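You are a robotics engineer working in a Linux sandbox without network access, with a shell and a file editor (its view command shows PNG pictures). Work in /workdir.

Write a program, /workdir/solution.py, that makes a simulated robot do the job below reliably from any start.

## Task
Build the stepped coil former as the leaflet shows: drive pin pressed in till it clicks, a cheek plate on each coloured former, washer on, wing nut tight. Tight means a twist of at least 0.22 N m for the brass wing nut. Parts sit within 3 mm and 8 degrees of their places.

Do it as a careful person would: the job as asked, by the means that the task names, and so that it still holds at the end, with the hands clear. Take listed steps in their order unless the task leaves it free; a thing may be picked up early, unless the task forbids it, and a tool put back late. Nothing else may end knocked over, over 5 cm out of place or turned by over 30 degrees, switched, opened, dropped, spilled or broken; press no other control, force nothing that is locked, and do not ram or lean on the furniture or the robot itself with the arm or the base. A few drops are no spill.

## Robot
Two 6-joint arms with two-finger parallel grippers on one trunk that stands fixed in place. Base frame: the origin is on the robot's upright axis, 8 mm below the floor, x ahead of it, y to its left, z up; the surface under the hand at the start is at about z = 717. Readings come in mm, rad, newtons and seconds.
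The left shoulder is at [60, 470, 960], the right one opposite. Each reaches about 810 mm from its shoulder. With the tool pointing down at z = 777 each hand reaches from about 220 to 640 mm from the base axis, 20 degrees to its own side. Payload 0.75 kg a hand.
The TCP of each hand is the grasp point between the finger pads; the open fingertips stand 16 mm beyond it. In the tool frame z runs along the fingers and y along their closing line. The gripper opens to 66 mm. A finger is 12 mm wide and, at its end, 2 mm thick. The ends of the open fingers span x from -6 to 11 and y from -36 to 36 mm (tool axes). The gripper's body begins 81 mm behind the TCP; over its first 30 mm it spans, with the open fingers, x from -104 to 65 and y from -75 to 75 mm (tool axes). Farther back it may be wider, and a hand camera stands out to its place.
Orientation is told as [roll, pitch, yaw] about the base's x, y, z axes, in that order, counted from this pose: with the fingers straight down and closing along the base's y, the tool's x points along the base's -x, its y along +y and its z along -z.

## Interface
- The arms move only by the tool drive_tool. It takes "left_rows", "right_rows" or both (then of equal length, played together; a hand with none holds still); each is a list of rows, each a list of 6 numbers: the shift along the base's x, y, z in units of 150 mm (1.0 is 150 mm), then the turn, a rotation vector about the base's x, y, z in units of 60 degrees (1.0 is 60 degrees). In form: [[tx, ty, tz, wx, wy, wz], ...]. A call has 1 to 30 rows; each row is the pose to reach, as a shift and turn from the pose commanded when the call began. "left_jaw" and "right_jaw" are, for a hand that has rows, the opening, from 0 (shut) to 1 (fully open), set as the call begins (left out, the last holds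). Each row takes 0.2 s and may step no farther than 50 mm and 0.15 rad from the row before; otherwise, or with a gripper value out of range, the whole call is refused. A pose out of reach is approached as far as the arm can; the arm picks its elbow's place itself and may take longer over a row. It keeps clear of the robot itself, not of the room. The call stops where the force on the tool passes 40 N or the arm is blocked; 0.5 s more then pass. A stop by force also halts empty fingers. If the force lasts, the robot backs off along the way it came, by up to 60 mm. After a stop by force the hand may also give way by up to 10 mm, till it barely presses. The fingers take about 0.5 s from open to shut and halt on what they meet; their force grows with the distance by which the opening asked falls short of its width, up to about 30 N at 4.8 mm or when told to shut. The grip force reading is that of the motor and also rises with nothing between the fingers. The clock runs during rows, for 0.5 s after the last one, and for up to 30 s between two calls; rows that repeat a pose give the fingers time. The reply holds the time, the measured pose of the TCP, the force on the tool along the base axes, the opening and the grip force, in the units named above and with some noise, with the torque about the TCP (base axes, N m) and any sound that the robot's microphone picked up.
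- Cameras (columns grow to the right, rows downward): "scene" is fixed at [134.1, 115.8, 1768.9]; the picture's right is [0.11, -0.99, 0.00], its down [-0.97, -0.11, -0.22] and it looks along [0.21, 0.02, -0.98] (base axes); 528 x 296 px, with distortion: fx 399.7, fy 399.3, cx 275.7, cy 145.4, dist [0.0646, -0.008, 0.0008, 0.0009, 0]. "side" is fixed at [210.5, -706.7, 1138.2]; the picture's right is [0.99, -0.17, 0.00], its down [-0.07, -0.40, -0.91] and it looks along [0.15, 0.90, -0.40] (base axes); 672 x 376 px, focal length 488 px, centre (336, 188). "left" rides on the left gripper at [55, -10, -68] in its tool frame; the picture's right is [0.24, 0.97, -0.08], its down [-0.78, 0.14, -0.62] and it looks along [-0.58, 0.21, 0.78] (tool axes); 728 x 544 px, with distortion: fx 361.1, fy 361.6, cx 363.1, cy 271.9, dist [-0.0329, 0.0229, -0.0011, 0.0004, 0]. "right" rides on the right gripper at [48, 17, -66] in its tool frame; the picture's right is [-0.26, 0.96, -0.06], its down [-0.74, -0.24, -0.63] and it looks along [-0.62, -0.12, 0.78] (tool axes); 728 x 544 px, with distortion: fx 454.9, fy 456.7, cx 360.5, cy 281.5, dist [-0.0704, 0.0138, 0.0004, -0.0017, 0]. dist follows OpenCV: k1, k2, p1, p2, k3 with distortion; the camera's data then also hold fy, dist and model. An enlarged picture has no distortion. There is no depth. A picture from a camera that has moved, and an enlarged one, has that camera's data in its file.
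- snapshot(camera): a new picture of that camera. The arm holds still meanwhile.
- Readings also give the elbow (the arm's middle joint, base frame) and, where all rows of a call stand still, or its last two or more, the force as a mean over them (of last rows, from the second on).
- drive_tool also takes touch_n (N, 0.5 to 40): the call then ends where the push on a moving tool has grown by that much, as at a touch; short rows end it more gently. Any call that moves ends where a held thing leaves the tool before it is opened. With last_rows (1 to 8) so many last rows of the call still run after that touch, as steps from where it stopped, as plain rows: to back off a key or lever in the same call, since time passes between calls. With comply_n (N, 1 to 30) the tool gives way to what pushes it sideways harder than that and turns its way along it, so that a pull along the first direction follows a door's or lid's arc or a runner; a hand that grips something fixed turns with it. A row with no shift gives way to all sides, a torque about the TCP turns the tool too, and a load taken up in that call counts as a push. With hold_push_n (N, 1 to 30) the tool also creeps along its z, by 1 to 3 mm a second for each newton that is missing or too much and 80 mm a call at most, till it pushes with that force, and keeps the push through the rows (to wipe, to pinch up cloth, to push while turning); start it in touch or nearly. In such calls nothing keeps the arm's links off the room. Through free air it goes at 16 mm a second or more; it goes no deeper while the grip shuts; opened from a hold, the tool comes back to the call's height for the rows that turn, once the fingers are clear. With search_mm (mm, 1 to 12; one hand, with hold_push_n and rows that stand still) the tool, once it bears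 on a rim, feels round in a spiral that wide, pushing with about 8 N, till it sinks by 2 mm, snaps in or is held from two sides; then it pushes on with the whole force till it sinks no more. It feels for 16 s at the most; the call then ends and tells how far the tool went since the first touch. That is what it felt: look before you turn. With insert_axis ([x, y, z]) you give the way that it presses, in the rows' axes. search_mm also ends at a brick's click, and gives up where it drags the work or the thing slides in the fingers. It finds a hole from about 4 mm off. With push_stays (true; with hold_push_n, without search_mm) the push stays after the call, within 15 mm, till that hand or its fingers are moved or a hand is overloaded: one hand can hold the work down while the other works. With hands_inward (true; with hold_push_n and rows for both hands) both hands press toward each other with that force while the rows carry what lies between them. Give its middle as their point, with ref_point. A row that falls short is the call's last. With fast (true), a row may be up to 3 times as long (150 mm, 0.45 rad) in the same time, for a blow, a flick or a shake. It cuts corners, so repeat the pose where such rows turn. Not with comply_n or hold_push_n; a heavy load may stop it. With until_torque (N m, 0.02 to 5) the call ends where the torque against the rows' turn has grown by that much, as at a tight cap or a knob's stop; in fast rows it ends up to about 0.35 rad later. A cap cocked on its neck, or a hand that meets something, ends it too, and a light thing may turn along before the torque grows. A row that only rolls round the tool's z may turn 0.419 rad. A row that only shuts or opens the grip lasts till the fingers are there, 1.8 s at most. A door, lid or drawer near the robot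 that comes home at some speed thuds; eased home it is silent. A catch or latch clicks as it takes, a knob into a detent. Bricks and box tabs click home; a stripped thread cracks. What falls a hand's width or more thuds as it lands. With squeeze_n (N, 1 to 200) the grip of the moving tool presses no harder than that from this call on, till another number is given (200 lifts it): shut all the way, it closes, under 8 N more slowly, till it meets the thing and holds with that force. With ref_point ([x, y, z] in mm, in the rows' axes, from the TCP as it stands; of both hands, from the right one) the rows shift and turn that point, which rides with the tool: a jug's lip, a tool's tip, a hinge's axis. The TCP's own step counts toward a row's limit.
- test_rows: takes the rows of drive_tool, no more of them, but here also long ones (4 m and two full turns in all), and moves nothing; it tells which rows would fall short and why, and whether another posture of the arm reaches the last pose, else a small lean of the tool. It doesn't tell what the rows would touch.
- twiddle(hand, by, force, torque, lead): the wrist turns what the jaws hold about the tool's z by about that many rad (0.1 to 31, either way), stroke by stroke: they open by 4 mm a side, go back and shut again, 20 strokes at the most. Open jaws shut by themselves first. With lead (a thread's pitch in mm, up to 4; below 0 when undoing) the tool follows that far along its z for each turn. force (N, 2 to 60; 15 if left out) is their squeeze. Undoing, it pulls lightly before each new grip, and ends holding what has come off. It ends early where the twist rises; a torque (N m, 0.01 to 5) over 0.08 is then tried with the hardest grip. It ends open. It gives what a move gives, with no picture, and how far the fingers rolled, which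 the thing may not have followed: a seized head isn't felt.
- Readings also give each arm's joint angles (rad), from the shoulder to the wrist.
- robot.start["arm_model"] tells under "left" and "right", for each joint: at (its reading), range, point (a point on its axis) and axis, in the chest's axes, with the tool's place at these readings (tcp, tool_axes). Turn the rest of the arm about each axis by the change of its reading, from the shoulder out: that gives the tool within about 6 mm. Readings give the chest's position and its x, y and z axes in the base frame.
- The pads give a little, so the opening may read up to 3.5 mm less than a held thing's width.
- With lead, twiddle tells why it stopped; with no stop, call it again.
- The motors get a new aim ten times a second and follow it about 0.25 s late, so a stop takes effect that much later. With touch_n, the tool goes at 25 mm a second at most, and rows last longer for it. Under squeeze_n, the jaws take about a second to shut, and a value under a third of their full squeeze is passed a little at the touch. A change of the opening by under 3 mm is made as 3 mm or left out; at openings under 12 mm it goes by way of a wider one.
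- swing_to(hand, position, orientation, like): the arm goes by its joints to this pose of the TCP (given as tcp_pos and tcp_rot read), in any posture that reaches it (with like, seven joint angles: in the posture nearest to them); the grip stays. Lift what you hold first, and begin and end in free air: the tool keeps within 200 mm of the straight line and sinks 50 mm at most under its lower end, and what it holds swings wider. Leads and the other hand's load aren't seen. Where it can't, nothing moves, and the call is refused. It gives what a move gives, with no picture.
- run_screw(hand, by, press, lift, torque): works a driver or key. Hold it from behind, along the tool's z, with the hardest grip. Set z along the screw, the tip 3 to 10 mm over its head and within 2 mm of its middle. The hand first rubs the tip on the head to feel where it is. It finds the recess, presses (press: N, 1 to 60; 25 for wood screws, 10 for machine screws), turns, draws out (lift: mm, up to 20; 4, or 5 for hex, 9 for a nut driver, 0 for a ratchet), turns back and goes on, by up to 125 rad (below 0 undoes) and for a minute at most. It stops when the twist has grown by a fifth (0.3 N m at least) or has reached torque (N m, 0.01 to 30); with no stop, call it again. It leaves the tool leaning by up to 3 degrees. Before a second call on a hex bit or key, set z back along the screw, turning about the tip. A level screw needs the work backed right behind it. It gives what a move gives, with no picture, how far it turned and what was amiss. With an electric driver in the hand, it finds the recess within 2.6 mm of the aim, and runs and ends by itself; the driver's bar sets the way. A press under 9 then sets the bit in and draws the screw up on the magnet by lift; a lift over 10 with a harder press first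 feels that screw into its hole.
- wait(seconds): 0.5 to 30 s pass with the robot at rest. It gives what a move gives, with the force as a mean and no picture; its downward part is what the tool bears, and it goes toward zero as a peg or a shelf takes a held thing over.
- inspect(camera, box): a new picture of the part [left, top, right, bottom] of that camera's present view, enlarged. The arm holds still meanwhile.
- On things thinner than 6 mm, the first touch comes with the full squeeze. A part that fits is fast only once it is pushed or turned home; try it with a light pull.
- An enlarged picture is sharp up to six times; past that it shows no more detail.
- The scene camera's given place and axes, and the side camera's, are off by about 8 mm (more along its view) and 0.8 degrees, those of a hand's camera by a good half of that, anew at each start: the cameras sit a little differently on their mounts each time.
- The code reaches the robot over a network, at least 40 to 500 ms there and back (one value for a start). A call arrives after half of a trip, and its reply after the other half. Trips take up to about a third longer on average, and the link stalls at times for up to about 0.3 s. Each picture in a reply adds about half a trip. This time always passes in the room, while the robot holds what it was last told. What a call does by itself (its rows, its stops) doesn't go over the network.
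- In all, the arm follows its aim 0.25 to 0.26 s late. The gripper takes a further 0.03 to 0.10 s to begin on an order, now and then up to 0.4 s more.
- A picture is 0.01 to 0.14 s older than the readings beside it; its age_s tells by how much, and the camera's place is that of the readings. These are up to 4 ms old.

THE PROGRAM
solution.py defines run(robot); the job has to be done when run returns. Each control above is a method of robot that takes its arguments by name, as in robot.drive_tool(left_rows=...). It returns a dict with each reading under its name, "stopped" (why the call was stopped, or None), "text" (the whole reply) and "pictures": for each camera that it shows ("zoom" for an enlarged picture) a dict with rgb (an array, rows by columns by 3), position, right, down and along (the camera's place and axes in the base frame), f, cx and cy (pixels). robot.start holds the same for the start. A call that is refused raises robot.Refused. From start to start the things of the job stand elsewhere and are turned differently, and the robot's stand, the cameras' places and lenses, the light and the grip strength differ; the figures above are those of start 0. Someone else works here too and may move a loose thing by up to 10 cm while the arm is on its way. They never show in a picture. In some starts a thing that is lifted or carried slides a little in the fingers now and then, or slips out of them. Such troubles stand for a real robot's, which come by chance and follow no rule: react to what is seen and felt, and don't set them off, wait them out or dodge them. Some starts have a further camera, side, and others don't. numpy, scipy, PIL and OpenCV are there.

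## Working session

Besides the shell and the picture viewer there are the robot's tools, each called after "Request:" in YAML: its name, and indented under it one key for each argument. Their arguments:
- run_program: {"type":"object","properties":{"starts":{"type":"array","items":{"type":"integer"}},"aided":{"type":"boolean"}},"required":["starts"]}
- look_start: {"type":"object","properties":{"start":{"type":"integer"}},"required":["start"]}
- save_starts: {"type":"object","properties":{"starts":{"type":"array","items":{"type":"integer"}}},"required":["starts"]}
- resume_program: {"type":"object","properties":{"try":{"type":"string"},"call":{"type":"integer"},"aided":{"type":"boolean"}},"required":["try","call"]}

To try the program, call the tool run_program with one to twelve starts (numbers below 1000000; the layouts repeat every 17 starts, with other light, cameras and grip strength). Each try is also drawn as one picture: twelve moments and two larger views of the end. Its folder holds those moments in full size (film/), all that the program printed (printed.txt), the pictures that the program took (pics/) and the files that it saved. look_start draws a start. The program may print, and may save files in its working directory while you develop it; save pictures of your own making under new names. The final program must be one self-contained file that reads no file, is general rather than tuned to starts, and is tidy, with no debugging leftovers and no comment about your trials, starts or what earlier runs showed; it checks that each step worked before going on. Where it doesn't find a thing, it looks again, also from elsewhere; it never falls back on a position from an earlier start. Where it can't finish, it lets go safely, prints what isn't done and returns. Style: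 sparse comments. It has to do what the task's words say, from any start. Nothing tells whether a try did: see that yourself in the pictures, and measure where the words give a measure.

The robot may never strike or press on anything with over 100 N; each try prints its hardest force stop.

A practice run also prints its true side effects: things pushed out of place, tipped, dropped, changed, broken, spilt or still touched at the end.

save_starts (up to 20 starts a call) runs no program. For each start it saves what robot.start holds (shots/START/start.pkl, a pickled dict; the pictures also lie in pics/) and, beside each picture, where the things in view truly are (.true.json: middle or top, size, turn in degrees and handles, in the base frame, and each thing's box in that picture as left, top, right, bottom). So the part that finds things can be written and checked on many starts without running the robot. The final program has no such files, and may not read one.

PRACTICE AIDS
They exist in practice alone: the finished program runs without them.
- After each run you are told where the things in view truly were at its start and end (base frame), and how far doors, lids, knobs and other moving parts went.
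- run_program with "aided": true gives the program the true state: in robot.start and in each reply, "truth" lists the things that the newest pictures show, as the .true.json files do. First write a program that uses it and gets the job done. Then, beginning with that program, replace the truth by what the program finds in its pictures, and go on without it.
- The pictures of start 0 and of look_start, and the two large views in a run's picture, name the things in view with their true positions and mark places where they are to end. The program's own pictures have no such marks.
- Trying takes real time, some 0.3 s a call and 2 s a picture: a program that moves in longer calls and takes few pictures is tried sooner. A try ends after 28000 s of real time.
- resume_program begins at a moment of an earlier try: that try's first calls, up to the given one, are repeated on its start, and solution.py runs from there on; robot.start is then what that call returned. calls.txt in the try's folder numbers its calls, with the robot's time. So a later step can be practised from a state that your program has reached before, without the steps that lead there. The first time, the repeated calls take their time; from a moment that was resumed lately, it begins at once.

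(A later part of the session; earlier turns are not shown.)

```bash
cd /workdir && cat src/p6*
```

```text
# ---------------------------------------------------------------- the job

STEPS = ('pin', *(kind for former in FORMERS for kind in (former, 'cheek')), 'washer', 'nut')
TIGHT = 0.4


class Course:
    """The upright line along which a held thing goes home; heights count from where it enters."""

    def __init__(self, job, arm):
        kind, self.arm, self.mandrel = arm.load.kind, arm, job.mandrel
        cost, spin = job.best_spin(arm, kind, inv(arm.held))
        if cost > 8:
            raise Trouble(f'the {NAMES[kind]} cannot be set in place as it is held')
        entry = (SIZES[kind][3] + (kind != 'pin') * POST_TOP) * job.scale
        home = job.seat(kind)[2, 3] - entry
        self.entry = shift(z=-home) @ job.seat(kind) @ spin
        self.foot, self.aside = -SIZES[kind][3] * job.scale * UP, np.zeros(3)
        overhang = self.foot[2] - carry(inv(arm.held), finger_corners(arm.width, 1, 0))[:, 2].min()
        self.end = home + (kind != 'cheek') * max(overhang, 0)

    def hand(self, height, x=0.0, y=0.0, yaw=0.0):
        return self.mandrel.pose @ self.entry @ shift(*self.aside + [x, y, height]) @ turn(z=yaw) @ inv(self.arm.held)

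    def where(self):
        return carry(inv(self.mandrel.pose @ self.entry) @ self.arm.pose() @ self.arm.held, self.foot) - self.foot

    def height(self):
        return self.where()[2]

    def entered(self, least):
        depth = -self.height()
        return depth > least and norm(self.where()[:2]) < min(depth, 4)

    def press(self, force, then=()):
        self.arm.press(self.hand(self.height()), force, then)

    def stir(self, radius, sway=0.0):
        """Rubs the load round in small circles under a light push."""
        circles = [(radius * np.cos(0.9 * k), radius * np.sin(0.9 * k), sway * np.sin(k * PI / 10)) for k in range(20)]
        self.press(4, [self.hand(self.height(), *aside) for aside in circles + [()]])


class Job(Handler):
    @property
    def main(self):
        """The arm on the cheek plates' side, which has to reach the mandrel with ease."""
        return min(self.arms, key=lambda arm: arm.distance(self.boards[1].pose))

    def build(self):
        for thing in self.things:
            if not thing.known and thing.kind in NAMES:
                with suppress(Missing):
                    self.find(thing)
        for kind in STEPS[len(self.stack):]:
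            thing = min(self.every(kind), key=lambda t: (not t.known, apart(t.pose, self.mandrel.pose)))
            self.persist(thing)
            self.things.remove(thing)
            self.stack += (kind,)
            checkpoint(self, kind)  #DEV

    def persist(self, thing, tries=8):
        for attempt in range(tries):
            try:
                if attempt:
                    self.recover(thing, regrip=attempt % 2 == 0)
                for sought in (self.mandrel, thing):
                    if not sought.known:
                        self.find(sought)
                if attempt or not self.stack:
                    self.draw_near()
                return self.install(thing)
            except Trouble as trouble:
                note('TROUBLE', trouble)  #DEV
                if attempt == tries - 1 or isinstance(trouble, Missing):
                    raise

    def holder(self):
        return next((arm for arm in self.arms if arm.load), None)

    def rise(self, arm):
        rise = self.cruise(arm) - arm.pose()[2, 3]
        if not arm.load and rise > 8:
            arm.jaws(arm.width + 14)
        while rise > 8 and arm.joints(shift(z=rise) @ arm.pose()) is None:
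            rise -= 10
        if rise > 8:
            arm.move(shift(z=rise) @ arm.pose(), 8)

    def recover(self, thing, regrip):
        """Backs away and finds out anew where things are."""
        for arm in self.arms:
            self.rise(arm)
        arm, self.mandrel.known = self.holder(), False
        thing.known = bool(arm)
        self.find(self.mandrel)
        if arm and regrip and thing.kind != 'pin':
            self.put_down(arm, [arm, self.main])

    def install(self, thing):
        if not self.holder() and not self.started(thing):
            self.fetch(thing)
        if self.holder():
            self.set_in_place(self.holder())
        if thing.kind == 'pin':
            self.press_pin(self.nearest(), thing)
            self.straighten_pin(self.nearest())
        elif thing.kind == 'nut':
            self.turn_nut(self.nearest(), thing)

    def nearest(self):
        return min(self.arms, key=lambda arm: arm.distance(self.mandrel.pose))

    def started(self, thing):
        """Whether a plate lies in its place, or the pin or nut has begun to go into its own."""
        T = inv(self.mandrel.pose @ self.seat(thing.kind)) @ thing.pose
        aside, above = {'pin': (9, 11), 'nut': (2.5, 12)}.get(thing.kind, (2.8, 2))
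        return norm(T[:2, 3]) < aside and -3 < T[2, 3] < above and lean(T) < 0.15

    def draw_near(self):
        """Slides the mandrel by its post to where the arms can work on it, if it stands too far."""
        mandrel, second = self.mandrel, self.other(self.main)
        need = max([60] + [np.inf if second.load else self.main.distance(pin.pose) - COMFORT for pin in self.every('pin')])

        def excess(T):
            return max(self.main.distance(T) - COMFORT, 0) + 0.8 * np.clip(second.distance(T) - COMFORT, 0, need)

        def room(T):
            return outside(carry(inv(T), clutter), *np.array(SIZES['mandrel'][:3]) * self.scale).min()

        def onward(arm, grip):
            return self.near_post(mandrel.pose @ grip, 20)

        if excess(mandrel.pose) < 15 or len(self.stack) > 5:
            return
        clutter, moves = self.clutter(mandrel), [(excess(mandrel.pose) - 15, None)]
        least = min(room(mandrel.pose) - 2, 6)
        for angle in np.arange(48) * PI / 24:
            for distance in range(10, 280, 10):
                move = shift(distance * np.cos(angle), distance * np.sin(angle))
                T = move @ mandrel.pose
                if room(T) < least or T[0, 3] < 290 or not self.over_table(T, 65):
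                    break
                moves.append((excess(T) + distance / 12 + max(15 - room(T), 0) / 2, move))
        move = min(moves, key=lambda item: item[0])[1]
        if move is None:
            return
        plans = [plan._replace(cost=plan.cost + plan.arm.strain(move @ mandrel.pose @ plan.spin @ plan.grip)
                               + 3 * bool(self.stack) * abs(plan.spin[1, 0])) for plan in self.plans(mandrel, onward)]
        plan = self.choose(mandrel, sorted(plans, key=lambda plan: plan.cost))
        note('DRAG', at(move), bool(plan))  #DEV
        if plan:
            self.drag(plan, at(move))

    def drag(self, plan, way):
        """Pulls the mandrel along, leading it by as much as the soft arm trails."""
        arm, mandrel = plan.arm, self.mandrel
        self.grasp(mandrel, plan)
        start, lag = arm.pose(), np.zeros(3)
        for part in [*np.linspace(0, 1, int(norm(way) / 15) + 2)[1:], 1, 1]:
            aim = shift(*part * way + lag) @ start
            reply = arm.move(aim, 5, pressing=True)
            note('drag', gap6(arm.pose(), start)[:3], lag, arm.force, arm.width)  #DEV
            if reply['stopped'] or arm.width < 3 or apart(arm.pose(), shift(*way) @ start) < 4:
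                break
            lag = (at(aim) - at(arm.pose())) * [1, 1, 0]
            lag = unit(lag) * min(norm(lag), 45)
        arm.press(arm.pose(), 0)
        mandrel.pose, mandrel.known = shift(*gap6(arm.pose(), start)[:2]) @ mandrel.pose, False
        self.rise(arm)
        self.find(mandrel)

    def fetch(self, thing):
        """Takes a thing; where that is easier, it is first moved to a handier place."""
        def onward(arm, grip):
            cost = self.best_spin(arm, thing.kind, grip)[0]
            return cost if cost < 6.5 else np.inf

        def detour(arm, _):
            return rest + (4 if arm is nearest else 1.5)

        nearest, plan = self.nearest(), self.choose(thing, self.plans(thing, onward))
        if thing.kind != 'pin' and (plan is None or plan.cost > 2.2):
            rest = min(onward(nearest, self.grip(thing.kind, tilt)) + 4 * abs(tilt) for tilt in TILTS)
            plans = self.plans(thing, detour)
            if plan is None and thing.kind == 'nut':
                plans += self.plans(thing, detour, 'wings')
            passing = self.choose(thing, [p for p in plans if plan is None or p.cost < plan.cost])
            if passing:
                self.take(thing, passing)
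                self.put_down(passing.arm, [passing.arm, nearest])
                plan = self.choose(thing, self.plans(thing, onward))
        if plan is None:
            raise Trouble(f'the {NAMES[thing.kind]} cannot be reached')
        self.take(thing, plan)

    def witness(self, arm):
        """The other hand's picture of the pin's hole, placed by the mandrel that it shows."""
        other, mandrel = self.other(arm), self.mandrel.pose
        for roll in (0, 0.35, -0.35, 0.7, -0.7):
            T = self.viewpoint(other, at(mandrel), roll, 440, tilts=[-0.5])
            if T is not None and apart(T, arm.pose()) > 230 and unit(at(inv(mandrel) @ T)[:2])[0] > -0.85:
                if norm(at(other.pose()) - at(T)) > 30:
                    other.travel(T, self.cruise(other), opening=OPEN)
                pic = other.look(carry(mandrel, [10, 0, 35]))
                for hand in self.arms:
                    hand.cover_fingers(pic)
                f = fit([pic], self.shape('mandrel'), mandrel, (5, 5, 5, 0.005, 0.005, 0.01), 5)
                note('witness', f.quality, f.shown, gap6(f.pose, mandrel) * [1, 1, 1, 57, 57, 57])  #DEV
                pic.cam = mandrel @ inv(f.pose) @ pic.cam
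                return [pic] if f.quality > 0.55 else []
        return []

    def engage(self, arm):
        """Gets the pin's tip into its hole, or the post into the held thing."""
        kind, pic = arm.load.kind, self.check_load(arm)
        course = Course(self, arm)
        self.go(arm, self.outlook(arm, course.hand(60 if kind == 'pin' else 15), pic))
        self.refresh(self.mandrel, [self.check_load(arm)])
        gap, push, least = {'pin': (3, 4, 5.5), 'nut': (2.5, 4.5, 1.2)}.get(kind, (2.5, 8, 4))
        if kind == 'pin':
            arm.move(course.hand(30), 15)
        for attempt in range(9):
            course.aside = (attempt > 2) * np.array([np.cos(2.5 * attempt), np.sin(2.5 * attempt), 0])
            arm.move(course.hand(8), 5 if attempt else 15)
            self.check_load(arm, self.witness(arm) if kind == 'pin' else ())
            arm.settle(course.hand(gap), 0.6, 5, carry(arm.held, course.foot))
            before = course.where()  #DEV
            arm.move(course.hand(-push), 2, pressing=True)
            if kind == 'nut':
                self.check_load(arm)
            elif not course.entered(least):
                note('RUB', kind, attempt, course.where(), arm.force)  #DEV
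                course.stir(1.6)
            for force in (5, 7, 9) if kind == 'pin' else ():
                if force == 5 or course.height() < -1.5:
                    course.press(force)
                    note('   push', force, course.where())  #DEV
            note('TRY', kind, attempt, before, course.where(), arm.force)  #DEV
            if course.entered(least):
                course.aside = np.zeros(3)
                return course
            if kind == 'pin':
                arm.held = arm.held @ shift(z=-max(course.height() + 0.5, 0))
        raise Trouble(f'the {NAMES[kind]} does not go into place')

    def set_in_place(self, arm):
        thing, course = arm.load, self.engage(arm)
        if thing.kind not in ('pin', 'nut'):
            self.lower(arm, course)
        for force in {'pin': (0,), 'nut': (2, 0)}.get(thing.kind, (4, 0)):
            course.press(force)
        note('home', thing.kind, course.where(), course.end)  #DEV
        self.let_go(arm, 28 - course.height())
        if thing.kind not in ('pin', 'nut'):
            thing.pose = facing_like(self.mandrel.pose @ self.seat(thing.kind), thing.pose)
            self.refresh(thing, [self.look(arm)], 0.42)
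            if not self.started(thing):
                raise Trouble(f'the {NAMES[thing.kind]} does not lie in its place')

    def lower(self, arm, course):
        """Slides a plate down the post; where it catches, stirs it or lifts it and aims anew."""
        goal, catches = course.height(), 0
        while course.height() > course.end + 3:
            goal = max(min(goal, course.height()) - 14, course.end - 2)
            arm.move(course.hand(goal), 3, pressing=True)
            note('   down', goal, course.where(), arm.force)  #DEV
            if course.height() < max(goal + 4.5, course.end + 3):
                continue
            goal, catches = course.height(), catches + 1
            if catches > 5:
                raise Trouble(f'the {NAMES[arm.load.kind]} is stuck on the post')
            if catches % 2:
                course.stir(1.2, 0.03 + 0.02 * catches)
            else:
                arm.move(course.hand(goal + 7), 3, pressing=True)
                self.check_load(arm)
                arm.settle(course.hand(goal + 3), 0.5, 3, carry(arm.held, course.foot))
            note('STIR', catches, course.where(), arm.force)  #DEV

    def over_pin(self, arm):
        """A function that gives the upright hand's pose with its fingertips at a point by the pin."""
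        def hand(point, spin):
            return self.mandrel.pose @ shift(*point) @ spin @ DOWNWARD @ shift(-2.5, 0, -TIP)

        seat = at(self.seat('pin'))
        best = min(self.spins('cheek'), key=lambda spin: self.strain(arm, hand(seat, spin), 50) + spin[0, 0] / 4)
        return lambda point: hand(point, best)

    def pin_top(self, arm, height):
        """Where the top of the pin, which may lean in its hole, is in the mandrel's frame."""
        foot, length, pics = shift(PIN_X * self.scale), 88 * self.scale, []
        views = [self.mandrel.pose @ foot @ turn(z=yaw) @ shift(8, 0, 130) @ DOWNWARD for yaw in (0.9, 2.35, -2.35, -0.9)]
        views = sorted(views, key=arm.strain)[:2]
        self.make_way(arm, views[0])
        for T in views:
            arm.travel(T, T[2, 3], opening=OPEN)
            pics.append(self.look(arm))
        self.refresh(self.mandrel, pics)
        model = Shape(self.shape('pin').lines + np.r_[length * UP, np.zeros(7)], [])
        guess = self.mandrel.pose @ foot @ shift(z=height - length)
        f = max((fit(pics, model, guess @ turn(*tilt), (0.3, 0.3, 1, 0.05, 0.05, 0.001), 2.5)
                 for tilt in product((0, 0.05, -0.05), repeat=2)), key=lambda f: f.quality)
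        note('pin top', f.quality, f.shown, carry(inv(self.mandrel.pose) @ f.pose, length * UP) - at(self.seat('pin')))  #DEV
        for pic in pics: show('pin top', pic, [(model, f.pose)])  #DEV
        if f.quality < 0.5:
            raise Trouble('the drive pin does not stand in its hole')
        return carry(inv(self.mandrel.pose) @ f.pose, length * UP)

    def clicked(self):
        return any(sound in arm.heard for arm in self.arms for sound in ('snap', 'click'))

    def press_pin(self, arm, pin):
        """Presses on the pin with the shut fingertips, harder and harder until it clicks."""
        if self.clicked():
            return
        top, seat = self.pin_top(arm, (inv(self.mandrel.pose) @ pin.pose)[2, 3]), at(self.seat('pin'))
        hand = self.over_pin(arm)
        arm.move(hand(top + 25 * UP), opening=0, squeeze_n=200)
        arm.settle(hand(top + 2 * UP))
        arm.press(hand(top), 3)
        for force in (4, 6, 10, 14, 18, 22, 26, 30, 34):
            proud = (arm.pose() - hand(seat))[2, 3]
            note('press', force, gap6(arm.pose(), hand(seat))[:3], arm.force)  #DEV
            if self.clicked() or proud < -4 or arm.press(hand(seat + proud * UP), force)['stopped']:
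                break
        arm.press(arm.pose(), 0)
        arm.move(hand(seat + 30 * UP), 8)
        if not self.clicked():
            raise Trouble('the drive pin has not clicked')

    def straighten_pin(self, arm):
        seat, hand = at(self.seat('pin')), self.over_pin(arm)
        for attempt in range(6):
            top = self.pin_top(arm, seat[2])
            if norm(top[:2] - seat[:2]) < 0.7 + 0.1 * attempt:
                return
            arm.move(hand(top + 25 * UP), opening=18)
            arm.settle(hand(top + 4 * UP), 1, 3)
            arm.move(hand(top - 8 * UP), 3)
            arm.jaws(0, squeeze_n=200)
            arm.settle(hand(seat - 8 * UP), 0.5, 5)
            note('straight', gap6(arm.pose(), hand(seat))[:3], arm.width)  #DEV
            arm.jaws(18)
            arm.move(shift(z=35) @ arm.pose(), 6)

    def see_nut(self, arm, nut):
        """Updates the pose of the nut on the post; returns its height over the washer."""
        pic, seat = self.look(arm), self.seat('nut')
        rest = copy(pic)
        rest.clear = pic.clear.copy()
        rest.cover(carry(inv(pic.cam) @ nut.pose, np.vstack([ring(16, z)[:, :3] for z in (5, -14)])))
        self.refresh(self.mandrel, [rest])
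        guess = self.mandrel.pose @ shift(z=(inv(self.mandrel.pose) @ nut.pose)[2, 3])
        f = max((fit([pic], self.shape('nut'), guess @ turn(z=k * PI / 16), (0.3, 0.3, 1.5, 0.02, 0.02, 0.2), 2)
                 for k in range(16)), key=lambda f: f.quality)
        note('NUT', f.quality, at(inv(self.mandrel.pose @ seat) @ f.pose), lean(f.pose) * 57, heading(inv(self.mandrel.pose) @ f.pose))  #DEV
        show('nut', pic, [(self.shape('nut'), f.pose)])  #DEV
        nut.pose = f.pose
        if f.quality < 0.5 or not self.started(nut):
            raise Trouble('the wing nut does not sit on the post')
        return (inv(self.mandrel.pose @ seat) @ f.pose)[2, 3]

    def turn_nut(self, arm, nut):
        """Pushes the wings round with the half open fingers, stroke by stroke."""
        def hand(yaw, offset=0.0, rise=0.0):
            place = shift(*at(self.mandrel.pose)[:2], nut.pose[2, 3] - 5 + rise)
            return place @ turn(z=yaw) @ DOWNWARD @ shift(-offset, 0, -TIP)

        def yaw_at(wrist):
            return heading(arm.pose() @ DOWNWARD) + arm.wrist() - wrist

        def risen():
            """The twists felt so far, less the wrist's own friction."""
            return np.array(twists) - np.percentile(twists, 35)

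        def tight():
            return len(twists) > 3 and (risen()[-1] > TIGHT or min(risen()[-3:]) > 0.7 * TIGHT)

        twists = []
        self.go(arm, min((hand(k * PI / 4, rise=22) for k in range(8)), key=arm.strain), opening=OPEN, squeeze_n=200)
        for _ in range(30):
            loose = self.see_nut(arm, nut) > 1.9
            start = (yaw_at(-2.7) - heading(nut.pose)) % PI - 2.7
            arm.roll(start)
            arm.settle(hand(yaw_at(start), 0 if loose else PAD_X), 0.8, 4)
            arm.jaws(28 * self.scale)
            if loose:
                arm.roll(min(start + 4.3, 2.75), until_torque=0.3)
                note('stroke', start, arm.wrist(), arm.twist, gap6(arm.pose(), hand(0))[:3], arm.width)  #DEV
            while not loose and arm.wrist() < 2.5 and not tight():
                step = 0.12 if twists and max(risen()) > 0.11 else 0.25
                arm.move(hand(yaw_at(arm.wrist() + step), PAD_X))
                twists.append(arm.twist)
                note('   twist', arm.wrist(), arm.twist, gap6(arm.pose(), hand(yaw_at(arm.wrist()), PAD_X))[:3], arm.width, arm.force)  #DEV
            arm.roll(arm.wrist() - 0.15)
            arm.jaws(OPEN)
            if tight():
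                note('TIGHT', risen()[-5:])  #DEV
                if self.see_nut(arm, nut) > 1.2:
                    raise Trouble('the wing nut binds above the washer')
                return
        raise Trouble('the wing nut does not get tight')

    def withdraw(self):
        """Sets down whatever is still held and takes both hands away."""
        for arm in sorted(self.arms, key=lambda arm: arm.pose()[2, 3]):
            with suppress(Trouble):
                self.rise(arm)
                if arm.load:
                    self.put_down(arm, [arm])
            with suppress(Trouble):
                self.park(arm)


def run(robot):
    job = Job(robot)
    try:
        job.survey()
        job.build()
    except Trouble as trouble:
        print(f'Stopped: {trouble}. Not done:', ', '.join(NAMES[kind] for kind in STEPS[len(job.stack):]))
    finally:
        job.withdraw()
```

```bash
cd /workdir && cat src/p1.py src/p3.py
```

```text
"""Builds the stepped coil former: drive pin, formers and cheek plates, washer, wing nut.

Lengths are in mm and poses are 4x4 matrices. Things are located by fitting their edges in the
hand cameras' pictures; the same fits calibrate the arms, whose readings are some degrees off.
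"""
from collections import Counter, namedtuple
from contextlib import suppress
from copy import copy
from functools import lru_cache
from itertools import product

import cv2
import numpy as np
from numpy.linalg import inv, norm
from scipy.spatial.transform import Rotation

PI = np.pi
UP = np.array([0.0, 0.0, 1.0])
DOWNWARD = np.diag([-1.0, 1.0, -1.0, 1.0])
OPEN = 66.0
TIP = 16.1
PAD_X = 3.2

# Nominal length, width, corner radius and height; all things share one measured scale.
SIZES = {
    'white': (88, 46, 19.3, 12), 'blue': (81, 41, 17.2, 12), 'green': (74, 36, 15.1, 12),
    'yellow': (67, 31, 13.0, 12), 'red': (60, 26, 10.9, 12), 'cheek': (100, 56, 16, 4),
    'washer': (30, 30, 15, 3), 'nut': (50, 21, 10, 12), 'pin': (6, 6, 3, 94),
    'block': (26, 26, 3, 22), 'mandrel': (130, 100, 12, 30),
}
FORMERS = ('white', 'blue', 'green', 'yellow', 'red')
HUES = {'red': 0, 'yellow': 48, 'green': 130, 'blue': 220}
NAMES = {**{kind: kind + ' former' for kind in FORMERS}, 'cheek': 'cheek plate', 'washer': 'washer',
         'nut': 'wing nut', 'pin': 'drive pin', 'mandrel': 'mandrel'}
WING = ((8.9, 1.1), (16.1, 10.2), (22.2, 10.2), (24.7, 2.9), (20.4, -4.6), (11, -9.9))
PIN_X, PIN_TOP, POST_TOP = 20.0, 80.0, 95.7


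# ---------------------------------------------------------------- poses

def unit(v):
    v = np.asarray(v, float)
    return v / (norm(v, axis=-1, keepdims=True) + 1e-12)


def shift(x=0.0, y=0.0, z=0.0):
    T = np.eye(4)
    T[:3, 3] = x, y, z
    return T


def turn(x=0.0, y=0.0, z=0.0):
    T = np.eye(4)
    T[:3, :3] = cv2.Rodrigues(np.array([x, y, z], float))[0]
    return T


def exp6(d):
    return shift(*d[:3]) @ turn(*d[3:])


def log6(T):
    return np.r_[T[:3, 3], Rotation.from_matrix(T[:3, :3]).as_rotvec()]


def at(T):
    return T[:3, 3].copy()


def carry(T, points):
    return np.asarray(points, float) @ T[:3, :3].T + T[:3, 3]


def gap6(A, B):
    """Shift and turn from pose B to pose A, along the base axes."""
    return np.r_[at(A) - at(B), log6(A @ inv(B))[3:]]


def heading(T):
    return np.arctan2(T[1, 0], T[0, 0])


def lean(T):
    return np.arccos(min(abs(T[2, 2]), 1.0))


def level(T):
    return shift(*at(T)) @ turn(z=heading(T))


def wrap(angle, period=2 * PI):
    return (angle + period / 2) % period - period / 2


def apart(A, B):
    return norm(A[:2, 3] - B[:2, 3])


def facing_like(T, other):
    return T if abs(wrap(heading(T) - heading(other))) < PI / 2 else T @ turn(z=PI)


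# ---------------------------------------------------------------- shapes

# A row of lines: point, tangent, wall, tube radius. A lower edge's wall is the outward normal of
# the side above it times its height. A row of solids: x, length, width, corner, bottom, top.
Shape = namedtuple('Shape', 'lines solids')


def edges(points, tangents, wall=(0, 0, 0), tube=0.0):
    columns = (points, tangents, wall, [tube])
    return np.hstack([np.broadcast_to(c, (len(points), np.shape(c)[-1])) for c in columns])


def line(p, q, n, **more):
    p, q = np.array(p, float), np.array(q, float)
    return edges(p + np.outer((np.arange(n) + 0.5) / n, q - p), unit(q - p), **more)


def ring(r, z, x=0.0, n=24, wall=0.0):
    a = (np.arange(n) + 0.5) * 2 * PI / n
    out = np.c_[np.cos(a), np.sin(a), 0 * a]
    return edges(r * out + [x, 0, z], np.cross(UP, out), wall * out)


def rod(r, bottom, top, x=0.0, n=12):
    return np.vstack([line((x, 0, bottom), (x, 0, top), n, tube=t) for t in (r, -r)])


def outline(length, width, r, z, wall=0.0):
    corners = []
    for k, (sx, sy) in enumerate([(1, 1), (-1, 1), (-1, -1), (1, -1)]):
        a = (k + np.arange(5) / 4) * PI / 2
        x, y = sx * (length / 2 - r) + r * np.cos(a), sy * (width / 2 - r) + r * np.sin(a)
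        corners += list(np.c_[x, y, 0 * a + z])
    return np.vstack([line(p, q, int(np.clip(norm(q - p) / 3.5, 2, 14)), wall=wall * np.cross(unit(q - p), UP))
                      for p, q in zip(corners, corners[1:] + corners[:1])])


def plate(kind, z=0.0):
    length, width, r, height = SIZES[kind]
    if kind == 'washer':
        lines = [ring(r, z, n=48), ring(r, z - height, wall=height), ring(5.5, z, n=32)]
    else:
        lines = [outline(length, width, r, z), outline(length, width, r, z - height, height)[::2],
                 ring(5.3, z), ring(3.3, z, PIN_X, 16), ring(3.3, z, -PIN_X, 16)]
    return lines, [(0, length, width, r, z - height, z)]


def wing_nut():
    lines = [ring(9, 0, n=40), ring(5.3, 0, n=32), ring(10.55, -12, n=32, wall=24)]
    for sx, sy in product((1, -1), repeat=2):
        rim = np.array([(x * sx, 1.6 * sy, z) for x, z in WING])
        lines += [line(rim[0], rim[1], 8), line(rim[1], rim[2], 6)]
        lines += [line(p, q, 5, wall=(0, 10 * sy, 0)) for p, q in zip(rim[2:], rim[3:])]
    return lines, [(0, 18, 18, 9, -12, 0)]


def mandrel(stack):
    lines = [outline(100, 58, 16, 0), outline(100, 58, 16, -14, 14)[::2], outline(129, 99, 11.6, -15.5)[::2],
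             ring(3.93, POST_TOP, n=32)]
    solids = [(0, 100, 58, 16, -14, 0), (0, 10, 10, 5, 0, POST_TOP)]
    z = 0
    for kind in stack[1:]:
        z += SIZES[kind][3]
        more = plate(kind, z)
        lines, solids = lines + more[0], solids + more[1]
    lines.append(rod(5, z + 3, POST_TOP - 2))
    if stack:
        solids.append((PIN_X, 6, 6, 3, 0, PIN_TOP))
    else:
        lines.append(ring(3.05, 0, x=PIN_X))
    return lines, solids


@lru_cache(maxsize=None)
def shape(kind, scale, stack=()):
    """The edges of a thing, about the middle of its top face (of the mandrel: of its foot's)."""
    if kind == 'mandrel':
        lines, solids = mandrel(stack)
    elif kind == 'nut':
        lines, solids = wing_nut()
    elif kind == 'block':
        lines, solids = [outline(26, 26, 3, 0), ring(3.2, 0)], [(0, 26, 26, 3, -22, 0)]
    elif kind == 'pin':
        lines, solids = [rod(3, -92, -2, n=30), ring(1.9, 0, n=20)], [(0, 6, 6, 3, -94, 0)]
    else:
        lines, solids = plate(kind)
    return Shape(np.vstack(lines) * np.r_[[scale] * 3, [1] * 6, scale], np.array(solids) * scale)


def finger_corners(opening, side, height):
    inner, outer = opening / 2 + 0.094 * height, opening / 2 + 1.68 + 0.435 * height
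    back, front = -1.6 - 0.347 * height, 8.44 + 0.202 * height
    return np.array([(x, side * y, TIP - height) for x in (back, front) for y in (inner, outer)])


def fingers(opening):
    lines = []
    for side in (1, -1):
        tip, low, high = (finger_corners(opening, side, h) for h in (0, 22, 30))
        lines += [line(tip[0], tip[2], 8), line(tip[0], high[0], 16), line(tip[3], low[3], 16)]
    return Shape(np.vstack(lines), [])


def outside(points, length, width, r):
    """Distance of points from a rounded rectangle, negative within it."""
    d = np.abs(points[..., :2]) - [length / 2 - r, width / 2 - r]
    return norm(np.maximum(d, 0), axis=-1) + np.minimum(d.max(-1), 0) - r


def hidden(points, eye, solids):
    out = np.zeros(len(points), bool)
    slope = (eye - points) / np.maximum(eye[2] - points[:, 2:], 1)
    for x, length, width, r, bottom, top in solids:
        under = points[:, 2] < top - 0.5
        rise = np.linspace(np.maximum(bottom - points[under, 2], 0.4), top - points[under, 2], 12)
        ray = points[under] + rise[..., None] * slope[under] - [x, 0, 0]
        out[under] |= outside(ray, length, width, r).min(0) < -0.45
    return out


# ---------------------------------------------------------------- arms

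class Trouble(Exception):
    """A step did not work."""


class Missing(Trouble):
    """A thing was not found anywhere."""


JOINTS = [0, 1, 3, 4, 5, 6]
ERROR_SPREAD = np.array([0.04, 0.02, 0.02, 0.04, 0.04, 0.04, 3, 3, 3, 0.01, 0.01, 0.01, 0.5, 0.5, 0.5, 0.01, 0.01, 0.01])
PLAY = np.array([5.3, 13, 6.7, 1.6, 1.7, 4.5]) / 1000
STIFFNESS = np.array([220, 220, 270, 120, 120, 60]) * 1000
SAG = np.array([0, 55, 13, 36, -21, 0]) / 1e6
ROW_UNITS = np.repeat([150, PI / 3], 3)


class Arm:
    """One arm. Poses are those of the true fingers; q holds the joint angles as read."""

    def __init__(self, robot, side):
        self.robot, self.side = robot, side
        model, chest = robot.start['arm_model'][side], np.array(robot.start['chest position'])
        self.zero, self.limits = np.array(model['at'])[JOINTS], np.array(model['range'])[JOINTS]
        self.points, self.axes = np.array(model['point'])[JOINTS] + chest, unit(np.array(model['axis'])[JOINTS])
        self.flange = shift(*(model['tcp'] + chest))
        self.flange[:3, :3] = Rotation.from_matrix(np.transpose(model['tool_axes'])).as_matrix()
        self.shoulder = self.points[1]
        self.out = np.sign(self.shoulder[1])
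        self.error = np.zeros(18)
        self.lead, self.moves_here, self.heard = np.zeros(6), 0, ''
        self.read(robot.start)
        self.lens = Picture(robot.start['pictures'][side])
        self.given_mount = self.mount = inv(self.forward(self.q)[0]) @ self.lens.cam
        self.load = self.held = None

    def read(self, reply):
        T = shift(*reply[self.side + '_tcp_pos'])
        T[:3, :3] = Rotation.from_euler('xyz', reply[self.side + '_tcp_rot']).as_matrix()
        self.q = self.solve(T @ DOWNWARD, np.array(reply[self.side + '_joint angles'])[JOINTS])[0]
        self.width, self.twist = reply[self.side + '_width'], reply[self.side + '_ft_torque'][2]
        self.force = np.array(reply[self.side + '_force'])  #DEV
        self.heard += str(reply.get('heard') or '')
        return reply

    def distance(self, T):
        return norm(T[:2, 3] - self.shoulder[:2])

    def forward(self, q):
        """Tool pose and Jacobian of the arm as it is drawn."""
        T, axes, points = np.eye(4), [], []
        for axis, point, angle in zip(self.axes, self.points, q - self.zero):
            axes.append(T[:3, :3] @ axis)
            points.append(carry(T, point))
            joint = turn(*(axis * angle))
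            joint[:3, 3] = point - joint[:3, :3] @ point
            T = T @ joint
        T = T @ self.flange
        return T, np.hstack([np.cross(axes, at(T) - points), axes]).T

    def solve(self, goal, q):
        for _ in range(30):
            T, J = self.forward(q)
            step = np.linalg.lstsq(J, gap6(goal, T), rcond=1e-7)[0]
            size = np.abs(step).max()
            q = q + step * min(1, 0.5 / (size + 1e-12))
            if size < 1e-5:
                return q, True
        return q, False

    def base(self):
        return shift(*self.shoulder) @ exp6(self.error[6:12]) @ shift(*-self.shoulder)

    def pose(self, q=None):
        q = self.q if q is None else q
        return self.base() @ self.forward(q + self.error[:6])[0] @ exp6(self.error[12:])

    def joints(self, goal, near=None):
        """Joint readings that put the fingers at goal, or None where they cannot get there."""
        goal = inv(self.base()) @ goal @ inv(exp6(self.error[12:]))
        wrist = carry(goal @ inv(self.flange), self.points[4]) - self.shoulder
        if not 200 < norm(wrist) < 598:
            return None
        if near is None:
            near = np.array([0, 0.5, 1.3, 0, 1.2, 0])
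            reach = at(self.forward(near)[0]) - self.shoulder
            near[0] = wrap(np.arctan2(wrist[1], wrist[0]) - np.arctan2(reach[1], reach[0])) * self.axes[0, 2]
            T, J = self.forward(near)
            near[5] = wrap(heading(goal) - heading(T)) * np.sign(J[5, 5])
        q, found = self.solve(goal, near + self.error[:6])
        q = q - self.error[:6]
        q[5] = wrap(q[5])
        free = np.all((q > self.limits[:, 0] + 0.05) & (q < self.limits[:, 1] - 0.05))
        return q if found and free and q[4] > 0.15 else None

    def strain(self, goal):
        """How awkward a pose is for the arm; infinite out of reach."""
        q = self.joints(goal)
        if q is None or abs(q[5]) > 2.8:
            return np.inf
        stretch = norm(carry(goal @ inv(self.flange), self.points[4]) - self.shoulder)
        return 0.02 * q[5] ** 2 + max(stretch - 560, 0) ** 2 / 400 + 3 * max(0.6 - q[4], 0) + 0.5 * abs(q[3])

    def sensitivity(self, q, point):
        """How a thing seen at point shifts and turns with each of the arm's errors."""
        T, J = self.pose(q), self.forward(q + self.error[:6])[1]
        J = np.hstack([J, np.eye(6), np.kron(np.eye(2), T[:3, :3])])
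        pivots = np.repeat([at(T), self.shoulder, at(T)], 6, 0)
        J[:3] += np.cross(J[3:].T, point - pivots).T
        return J

    def way(self, goal, step):
        """Joint readings along the straight line to goal, easing in and out."""
        end = self.joints(goal)
        if end is None:
            raise Trouble(f'the {self.side} hand cannot reach {at(goal).round()}')
        start, change = at(self.pose()), end - self.q
        swing = max(norm(self.forward(self.q + k * change)[1][3:] @ change) for k in (0, 0.5, 1))
        n = int(1.6 * max(norm(at(goal) - start) / step, swing / 0.11)) + 1
        path = []
        for part in (1 - np.cos(np.arange(1, n) * PI / n)) / 2:
            q = self.q + part * change
            T = self.pose(q)
            T[:3, 3] = start + part * (at(goal) - start)
            straight = self.joints(T, q)
            path.append(q if straight is None else straight)
        return path + [end]

    def command(self, q):
        """The pose to ask for, so that the arm sags to these joint readings."""
        return self.forward(q + SAG * self.forward(q)[1][2])[0]

    def drive(self, path, pressing=False, **options):
        """Follows joint readings; each joint's command leads it by the play of its friction."""
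        while path:
            part, path = path[:26], path[26:]
            before, start, rows = self.command(self.q + self.lead), self.q, []
            for k, q in enumerate(part):
                lead = PLAY * np.clip((q - (part[k - 2] if k > 1 else start)) / 4e-4, -1, 1)
                rows.append(gap6(self.command(q + lead), before))
            n = int(max(norm(rows[0][:3]) / 45, norm(rows[0][3:]) / 0.14)) + 1
            rows = [rows[0] * k / n for k in range(1, n)] + rows + rows[-1:]
            reply = self.send((rows / ROW_UNITS).tolist(), **options)
            self.lead = q + lead - self.q
            log('drive', side=self.side, q0=start, aim=q, lead=lead, q=self.q, n=len(rows), reply=reply)  #DEV
            if reply['stopped']:
                self.lead = np.zeros(6)
            if self.load and (self.width < 1.5 or 'left the tool' in (reply['stopped'] or '')):
                raise Trouble(f'the {NAMES[self.unload().kind]} slipped out of the fingers')
            if reply['stopped']:
                break
            if not pressing:
                self.moves_here = 1 if norm(q - start) > 0.15 else min(self.moves_here + 1, 3)
                self.lead += (lead - self.lead) / self.moves_here
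        return reply

    def send(self, rows, opening=None, **options):
        options[self.side + '_rows'] = rows
        if opening is not None:
            options[self.side + '_jaw'] = float(np.clip(opening / OPEN, 0, 1))
        return self.read(self.robot.drive_tool(**options))

    def unload(self):
        thing, self.load = self.load, None
        thing.pose = self.pose() @ self.held
        return thing

    def jaws(self, opening, **options):
        return self.send([[0.0] * 6] * 3, opening, **options)

    def move(self, goal, step=33, **options):
        reply = self.drive(self.way(goal, step), **options)
        if reply['stopped'] and not options.get('pressing'):
            raise Trouble(f"the {self.side} arm was stopped: {reply['stopped']}")
        return reply

    def settle(self, goal, tolerance=0.6, tries=6, point=(0, 0, TIP)):
        """Moves until a point of the hand rests where goal puts it; its height matters less."""
        for _ in range(tries):
            miss = carry(goal, point) - carry(self.pose(), point)
            note('   settle', miss)  #DEV
            if norm(miss * [1, 1, 0.4]) < tolerance:
                break
            self.move(goal, 12)

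    def wrist(self, q=None):
        """How far the upright hand is rolled, clockwise from above."""
        return -np.sign(self.forward(self.q)[1][5, 5]) * (self.q if q is None else q)[5]

    def roll(self, goal, **options):
        change = np.r_[np.zeros(5), np.sign(self.forward(self.q)[1][5, 5]) * (self.wrist() - goal)]
        parts = np.linspace(0, 1, int(abs(change[5]) / 0.25) + 2)
        return self.drive([self.q + part * change for part in parts], fast=True, **options)

    def windup(self, force):
        """How far each joint gives while the hand pushes straight down."""
        return -self.forward(self.q)[1][2] * force / STIFFNESS

    def press(self, goal, force, then=(), **options):
        """Pushes straight down at goal, and keeps the push through any further poses."""
        path, windup = self.way(goal, 3), self.windup(force)
        wound = np.clip(self.lead - np.clip(self.lead, -PLAY, PLAY), *np.sort([0 * windup, 0.7 * windup], 0))
        more = [self.joints(T, path[-1]) for T in then]
        parts = np.linspace(0, 1, len(path) + 3)[1:]
        path = [q + wound + part * (windup - wound) for q, part in zip(path + 2 * path[-1:], parts)]
        return self.drive(path + [q + windup for q in more if q is not None], pressing=True, **options)

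    def pulled_in(self, T):
        """The first pose from T toward the shoulder that the hand can reach."""
        inward = unit((self.shoulder - at(T)) * [1, 1, 0])
        poses = (shift(*distance * inward) @ T for distance in range(0, 200, 8))
        return next((pose for pose in poses if self.joints(pose) is not None), T)

    def travel(self, goal, height, **options):
        """Goes up to a height, across and down again."""
        here = self.pose()
        if here[2, 3] < height - 8:
            self.move(self.pulled_in(shift(z=height - here[2, 3]) @ here))
        self.move(self.pulled_in(shift(z=max(height - goal[2, 3], 0)) @ goal), **options)
        if goal[2, 3] < height - 1:
            self.move(goal)

    def clear_of_robot(self, q):
        """Whether the robot itself is out of the way of these joint readings."""
        before, goal = self.forward(self.q + self.lead)[0], self.forward(q)[0]
        stops = [self.forward(self.q + part * (q - self.q))[0] for part in (0.25, 0.5, 0.75, 1)]
        stops = [shift(z=max(before[2, 3] - T[2, 3], 0) * (1 - k / 4)) @ T for k, T in enumerate(stops)]
        rows = np.array([gap6(T, before) for T in stops + [goal, shift(-10, 0, -8) @ goal]])
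        for last, row in zip(rows[:, 3:], rows[1:, 3:]):
            if norm(row - last) > PI:
                row -= 2 * PI * unit(row)
        text = self.robot.test_rows(**{self.side + '_rows': (rows / ROW_UNITS).tolist()})['text']
        if 'fall short' in text: note('REFUSED', at(goal), text[text.index('fall short'):][:150])  #DEV
        return 'fall short' not in text

    def look(self, point=None):
        """A picture of the whole view, or an enlarged one of what is round a point."""
        size = np.array(self.lens.clear.shape[::-1])
        box = np.r_[0, 0, size]
        if point is not None:
            middle = self.lens.pixels(carry(inv(self.pose() @ self.mount), point))
            box = box / 3 + np.tile(np.clip(middle - size / 6, 0, size * 2 / 3), 2)
        pic = Picture(self.robot.inspect(camera=self.side, box=box.astype(int).tolist())['pictures']['zoom'])
        pic.arm, pic.q = self, self.solve(pic.cam @ inv(self.given_mount), self.q)[0]
        pic.cam = self.pose(pic.q) @ self.mount
        return pic

    def cover_fingers(self, pic):
        for side in (1, -1):
            corners = np.vstack([finger_corners(self.width, side, h) for h in range(0, 100, 10)])
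            pic.cover(carry(inv(self.mount) if pic.arm is self else inv(pic.cam) @ self.pose(), corners))

    def find_mount(self, pics):
        """Places the camera against the open fingers, which stand still in the mean picture."""
        mean = copy(pics[0])
        mean.light = np.mean([pic.light for pic in pics], 0)
        mean.cam = self.given_mount
        slack = (10, 10, 10, 0.01, 0.01, 0.01)
        fits = [fit([mean], fingers(self.width), shift(x, y), slack, 7) for x, y in product((-7, 0, 7), repeat=2)]
        best = max(fits, key=lambda f: f.quality)
        if best.quality < 0.6:
            raise Trouble(f'the {self.side} camera does not show its fingers')
        self.mount = inv(best.pose) @ self.given_mount
        return best


Sighting = namedtuple('Sighting', 'pic mark seen info')


def calibrate(arms, sightings, scale):
    """Finds the arms' errors and the things' scale at which all sightings of each thing agree."""
    def placed(o):
        T = o.seen.copy()
        T[:3, 3] *= scale
        return o.pic.arm.pose(o.pic.q) @ o.pic.arm.mount @ T

    marks = {o.mark: level(placed(o)) for o in sightings}
    first = 18 * len(arms) + 1
    column = {mark: first + 6 * k for k, mark in enumerate(marks)}
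    floor = np.diag([0.15] * 3 + [0.0005] * 3) ** 2
    for tolerance in (400, 100, 30, 10, 5, 3, 3, 3):
        stiffness = np.r_[np.tile(ERROR_SPREAD, len(arms)) ** -2, 0.04 ** -2, np.full(6 * len(marks), 1e-6)]
        strain = np.r_[np.concatenate([arm.error for arm in arms]), scale - 0.97, np.zeros(6 * len(marks))]
        for mark, T in marks.items():
            tilt = log6(inv(level(T)) @ T)[3:5]
            k = column[mark] + 3
            strain[k:k + 2], stiffness[k:k + 2] = tilt, 1e6 / (1 + (norm(tilt) * 1e3 / tolerance) ** 2) ** 2
        H, pull, misses = np.diag(stiffness), -stiffness * strain, []
        for o in sightings:
            arm, T = o.pic.arm, placed(o)
            mark, own = marks[o.mark], np.kron(np.eye(2), T[:3, :3].T)
            J = np.zeros((6, len(pull)))
            k = 18 * arms.index(arm)
            J[:, k:k + 18] = arm.sensitivity(o.pic.q, at(T))
            J[:3, first - 1] = T[:3, :3] @ o.seen[:3, :3].T @ at(o.seen)
            J[:, column[o.mark]:column[o.mark] + 6] = -np.kron(np.eye(2), mark[:3, :3])
            J, miss = own @ J, own @ gap6(T, facing_like(mark, T))
            weight = inv(inv(o.info) + floor)
            misses.append(miss)
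            weight = weight / (1 + miss @ weight @ miss / tolerance ** 2)
            H += J.T @ weight @ J
            pull -= J.T @ weight @ miss
        step = np.linalg.solve(H, pull)
        for k, arm in enumerate(arms):
            arm.error = arm.error + step[18 * k:18 * k + 18]
        scale += step[first - 1]
        marks = {mark: T @ exp6(step[column[mark]:column[mark] + 6]) for mark, T in marks.items()}
    return round(scale, 4), marks, np.array(misses)
```

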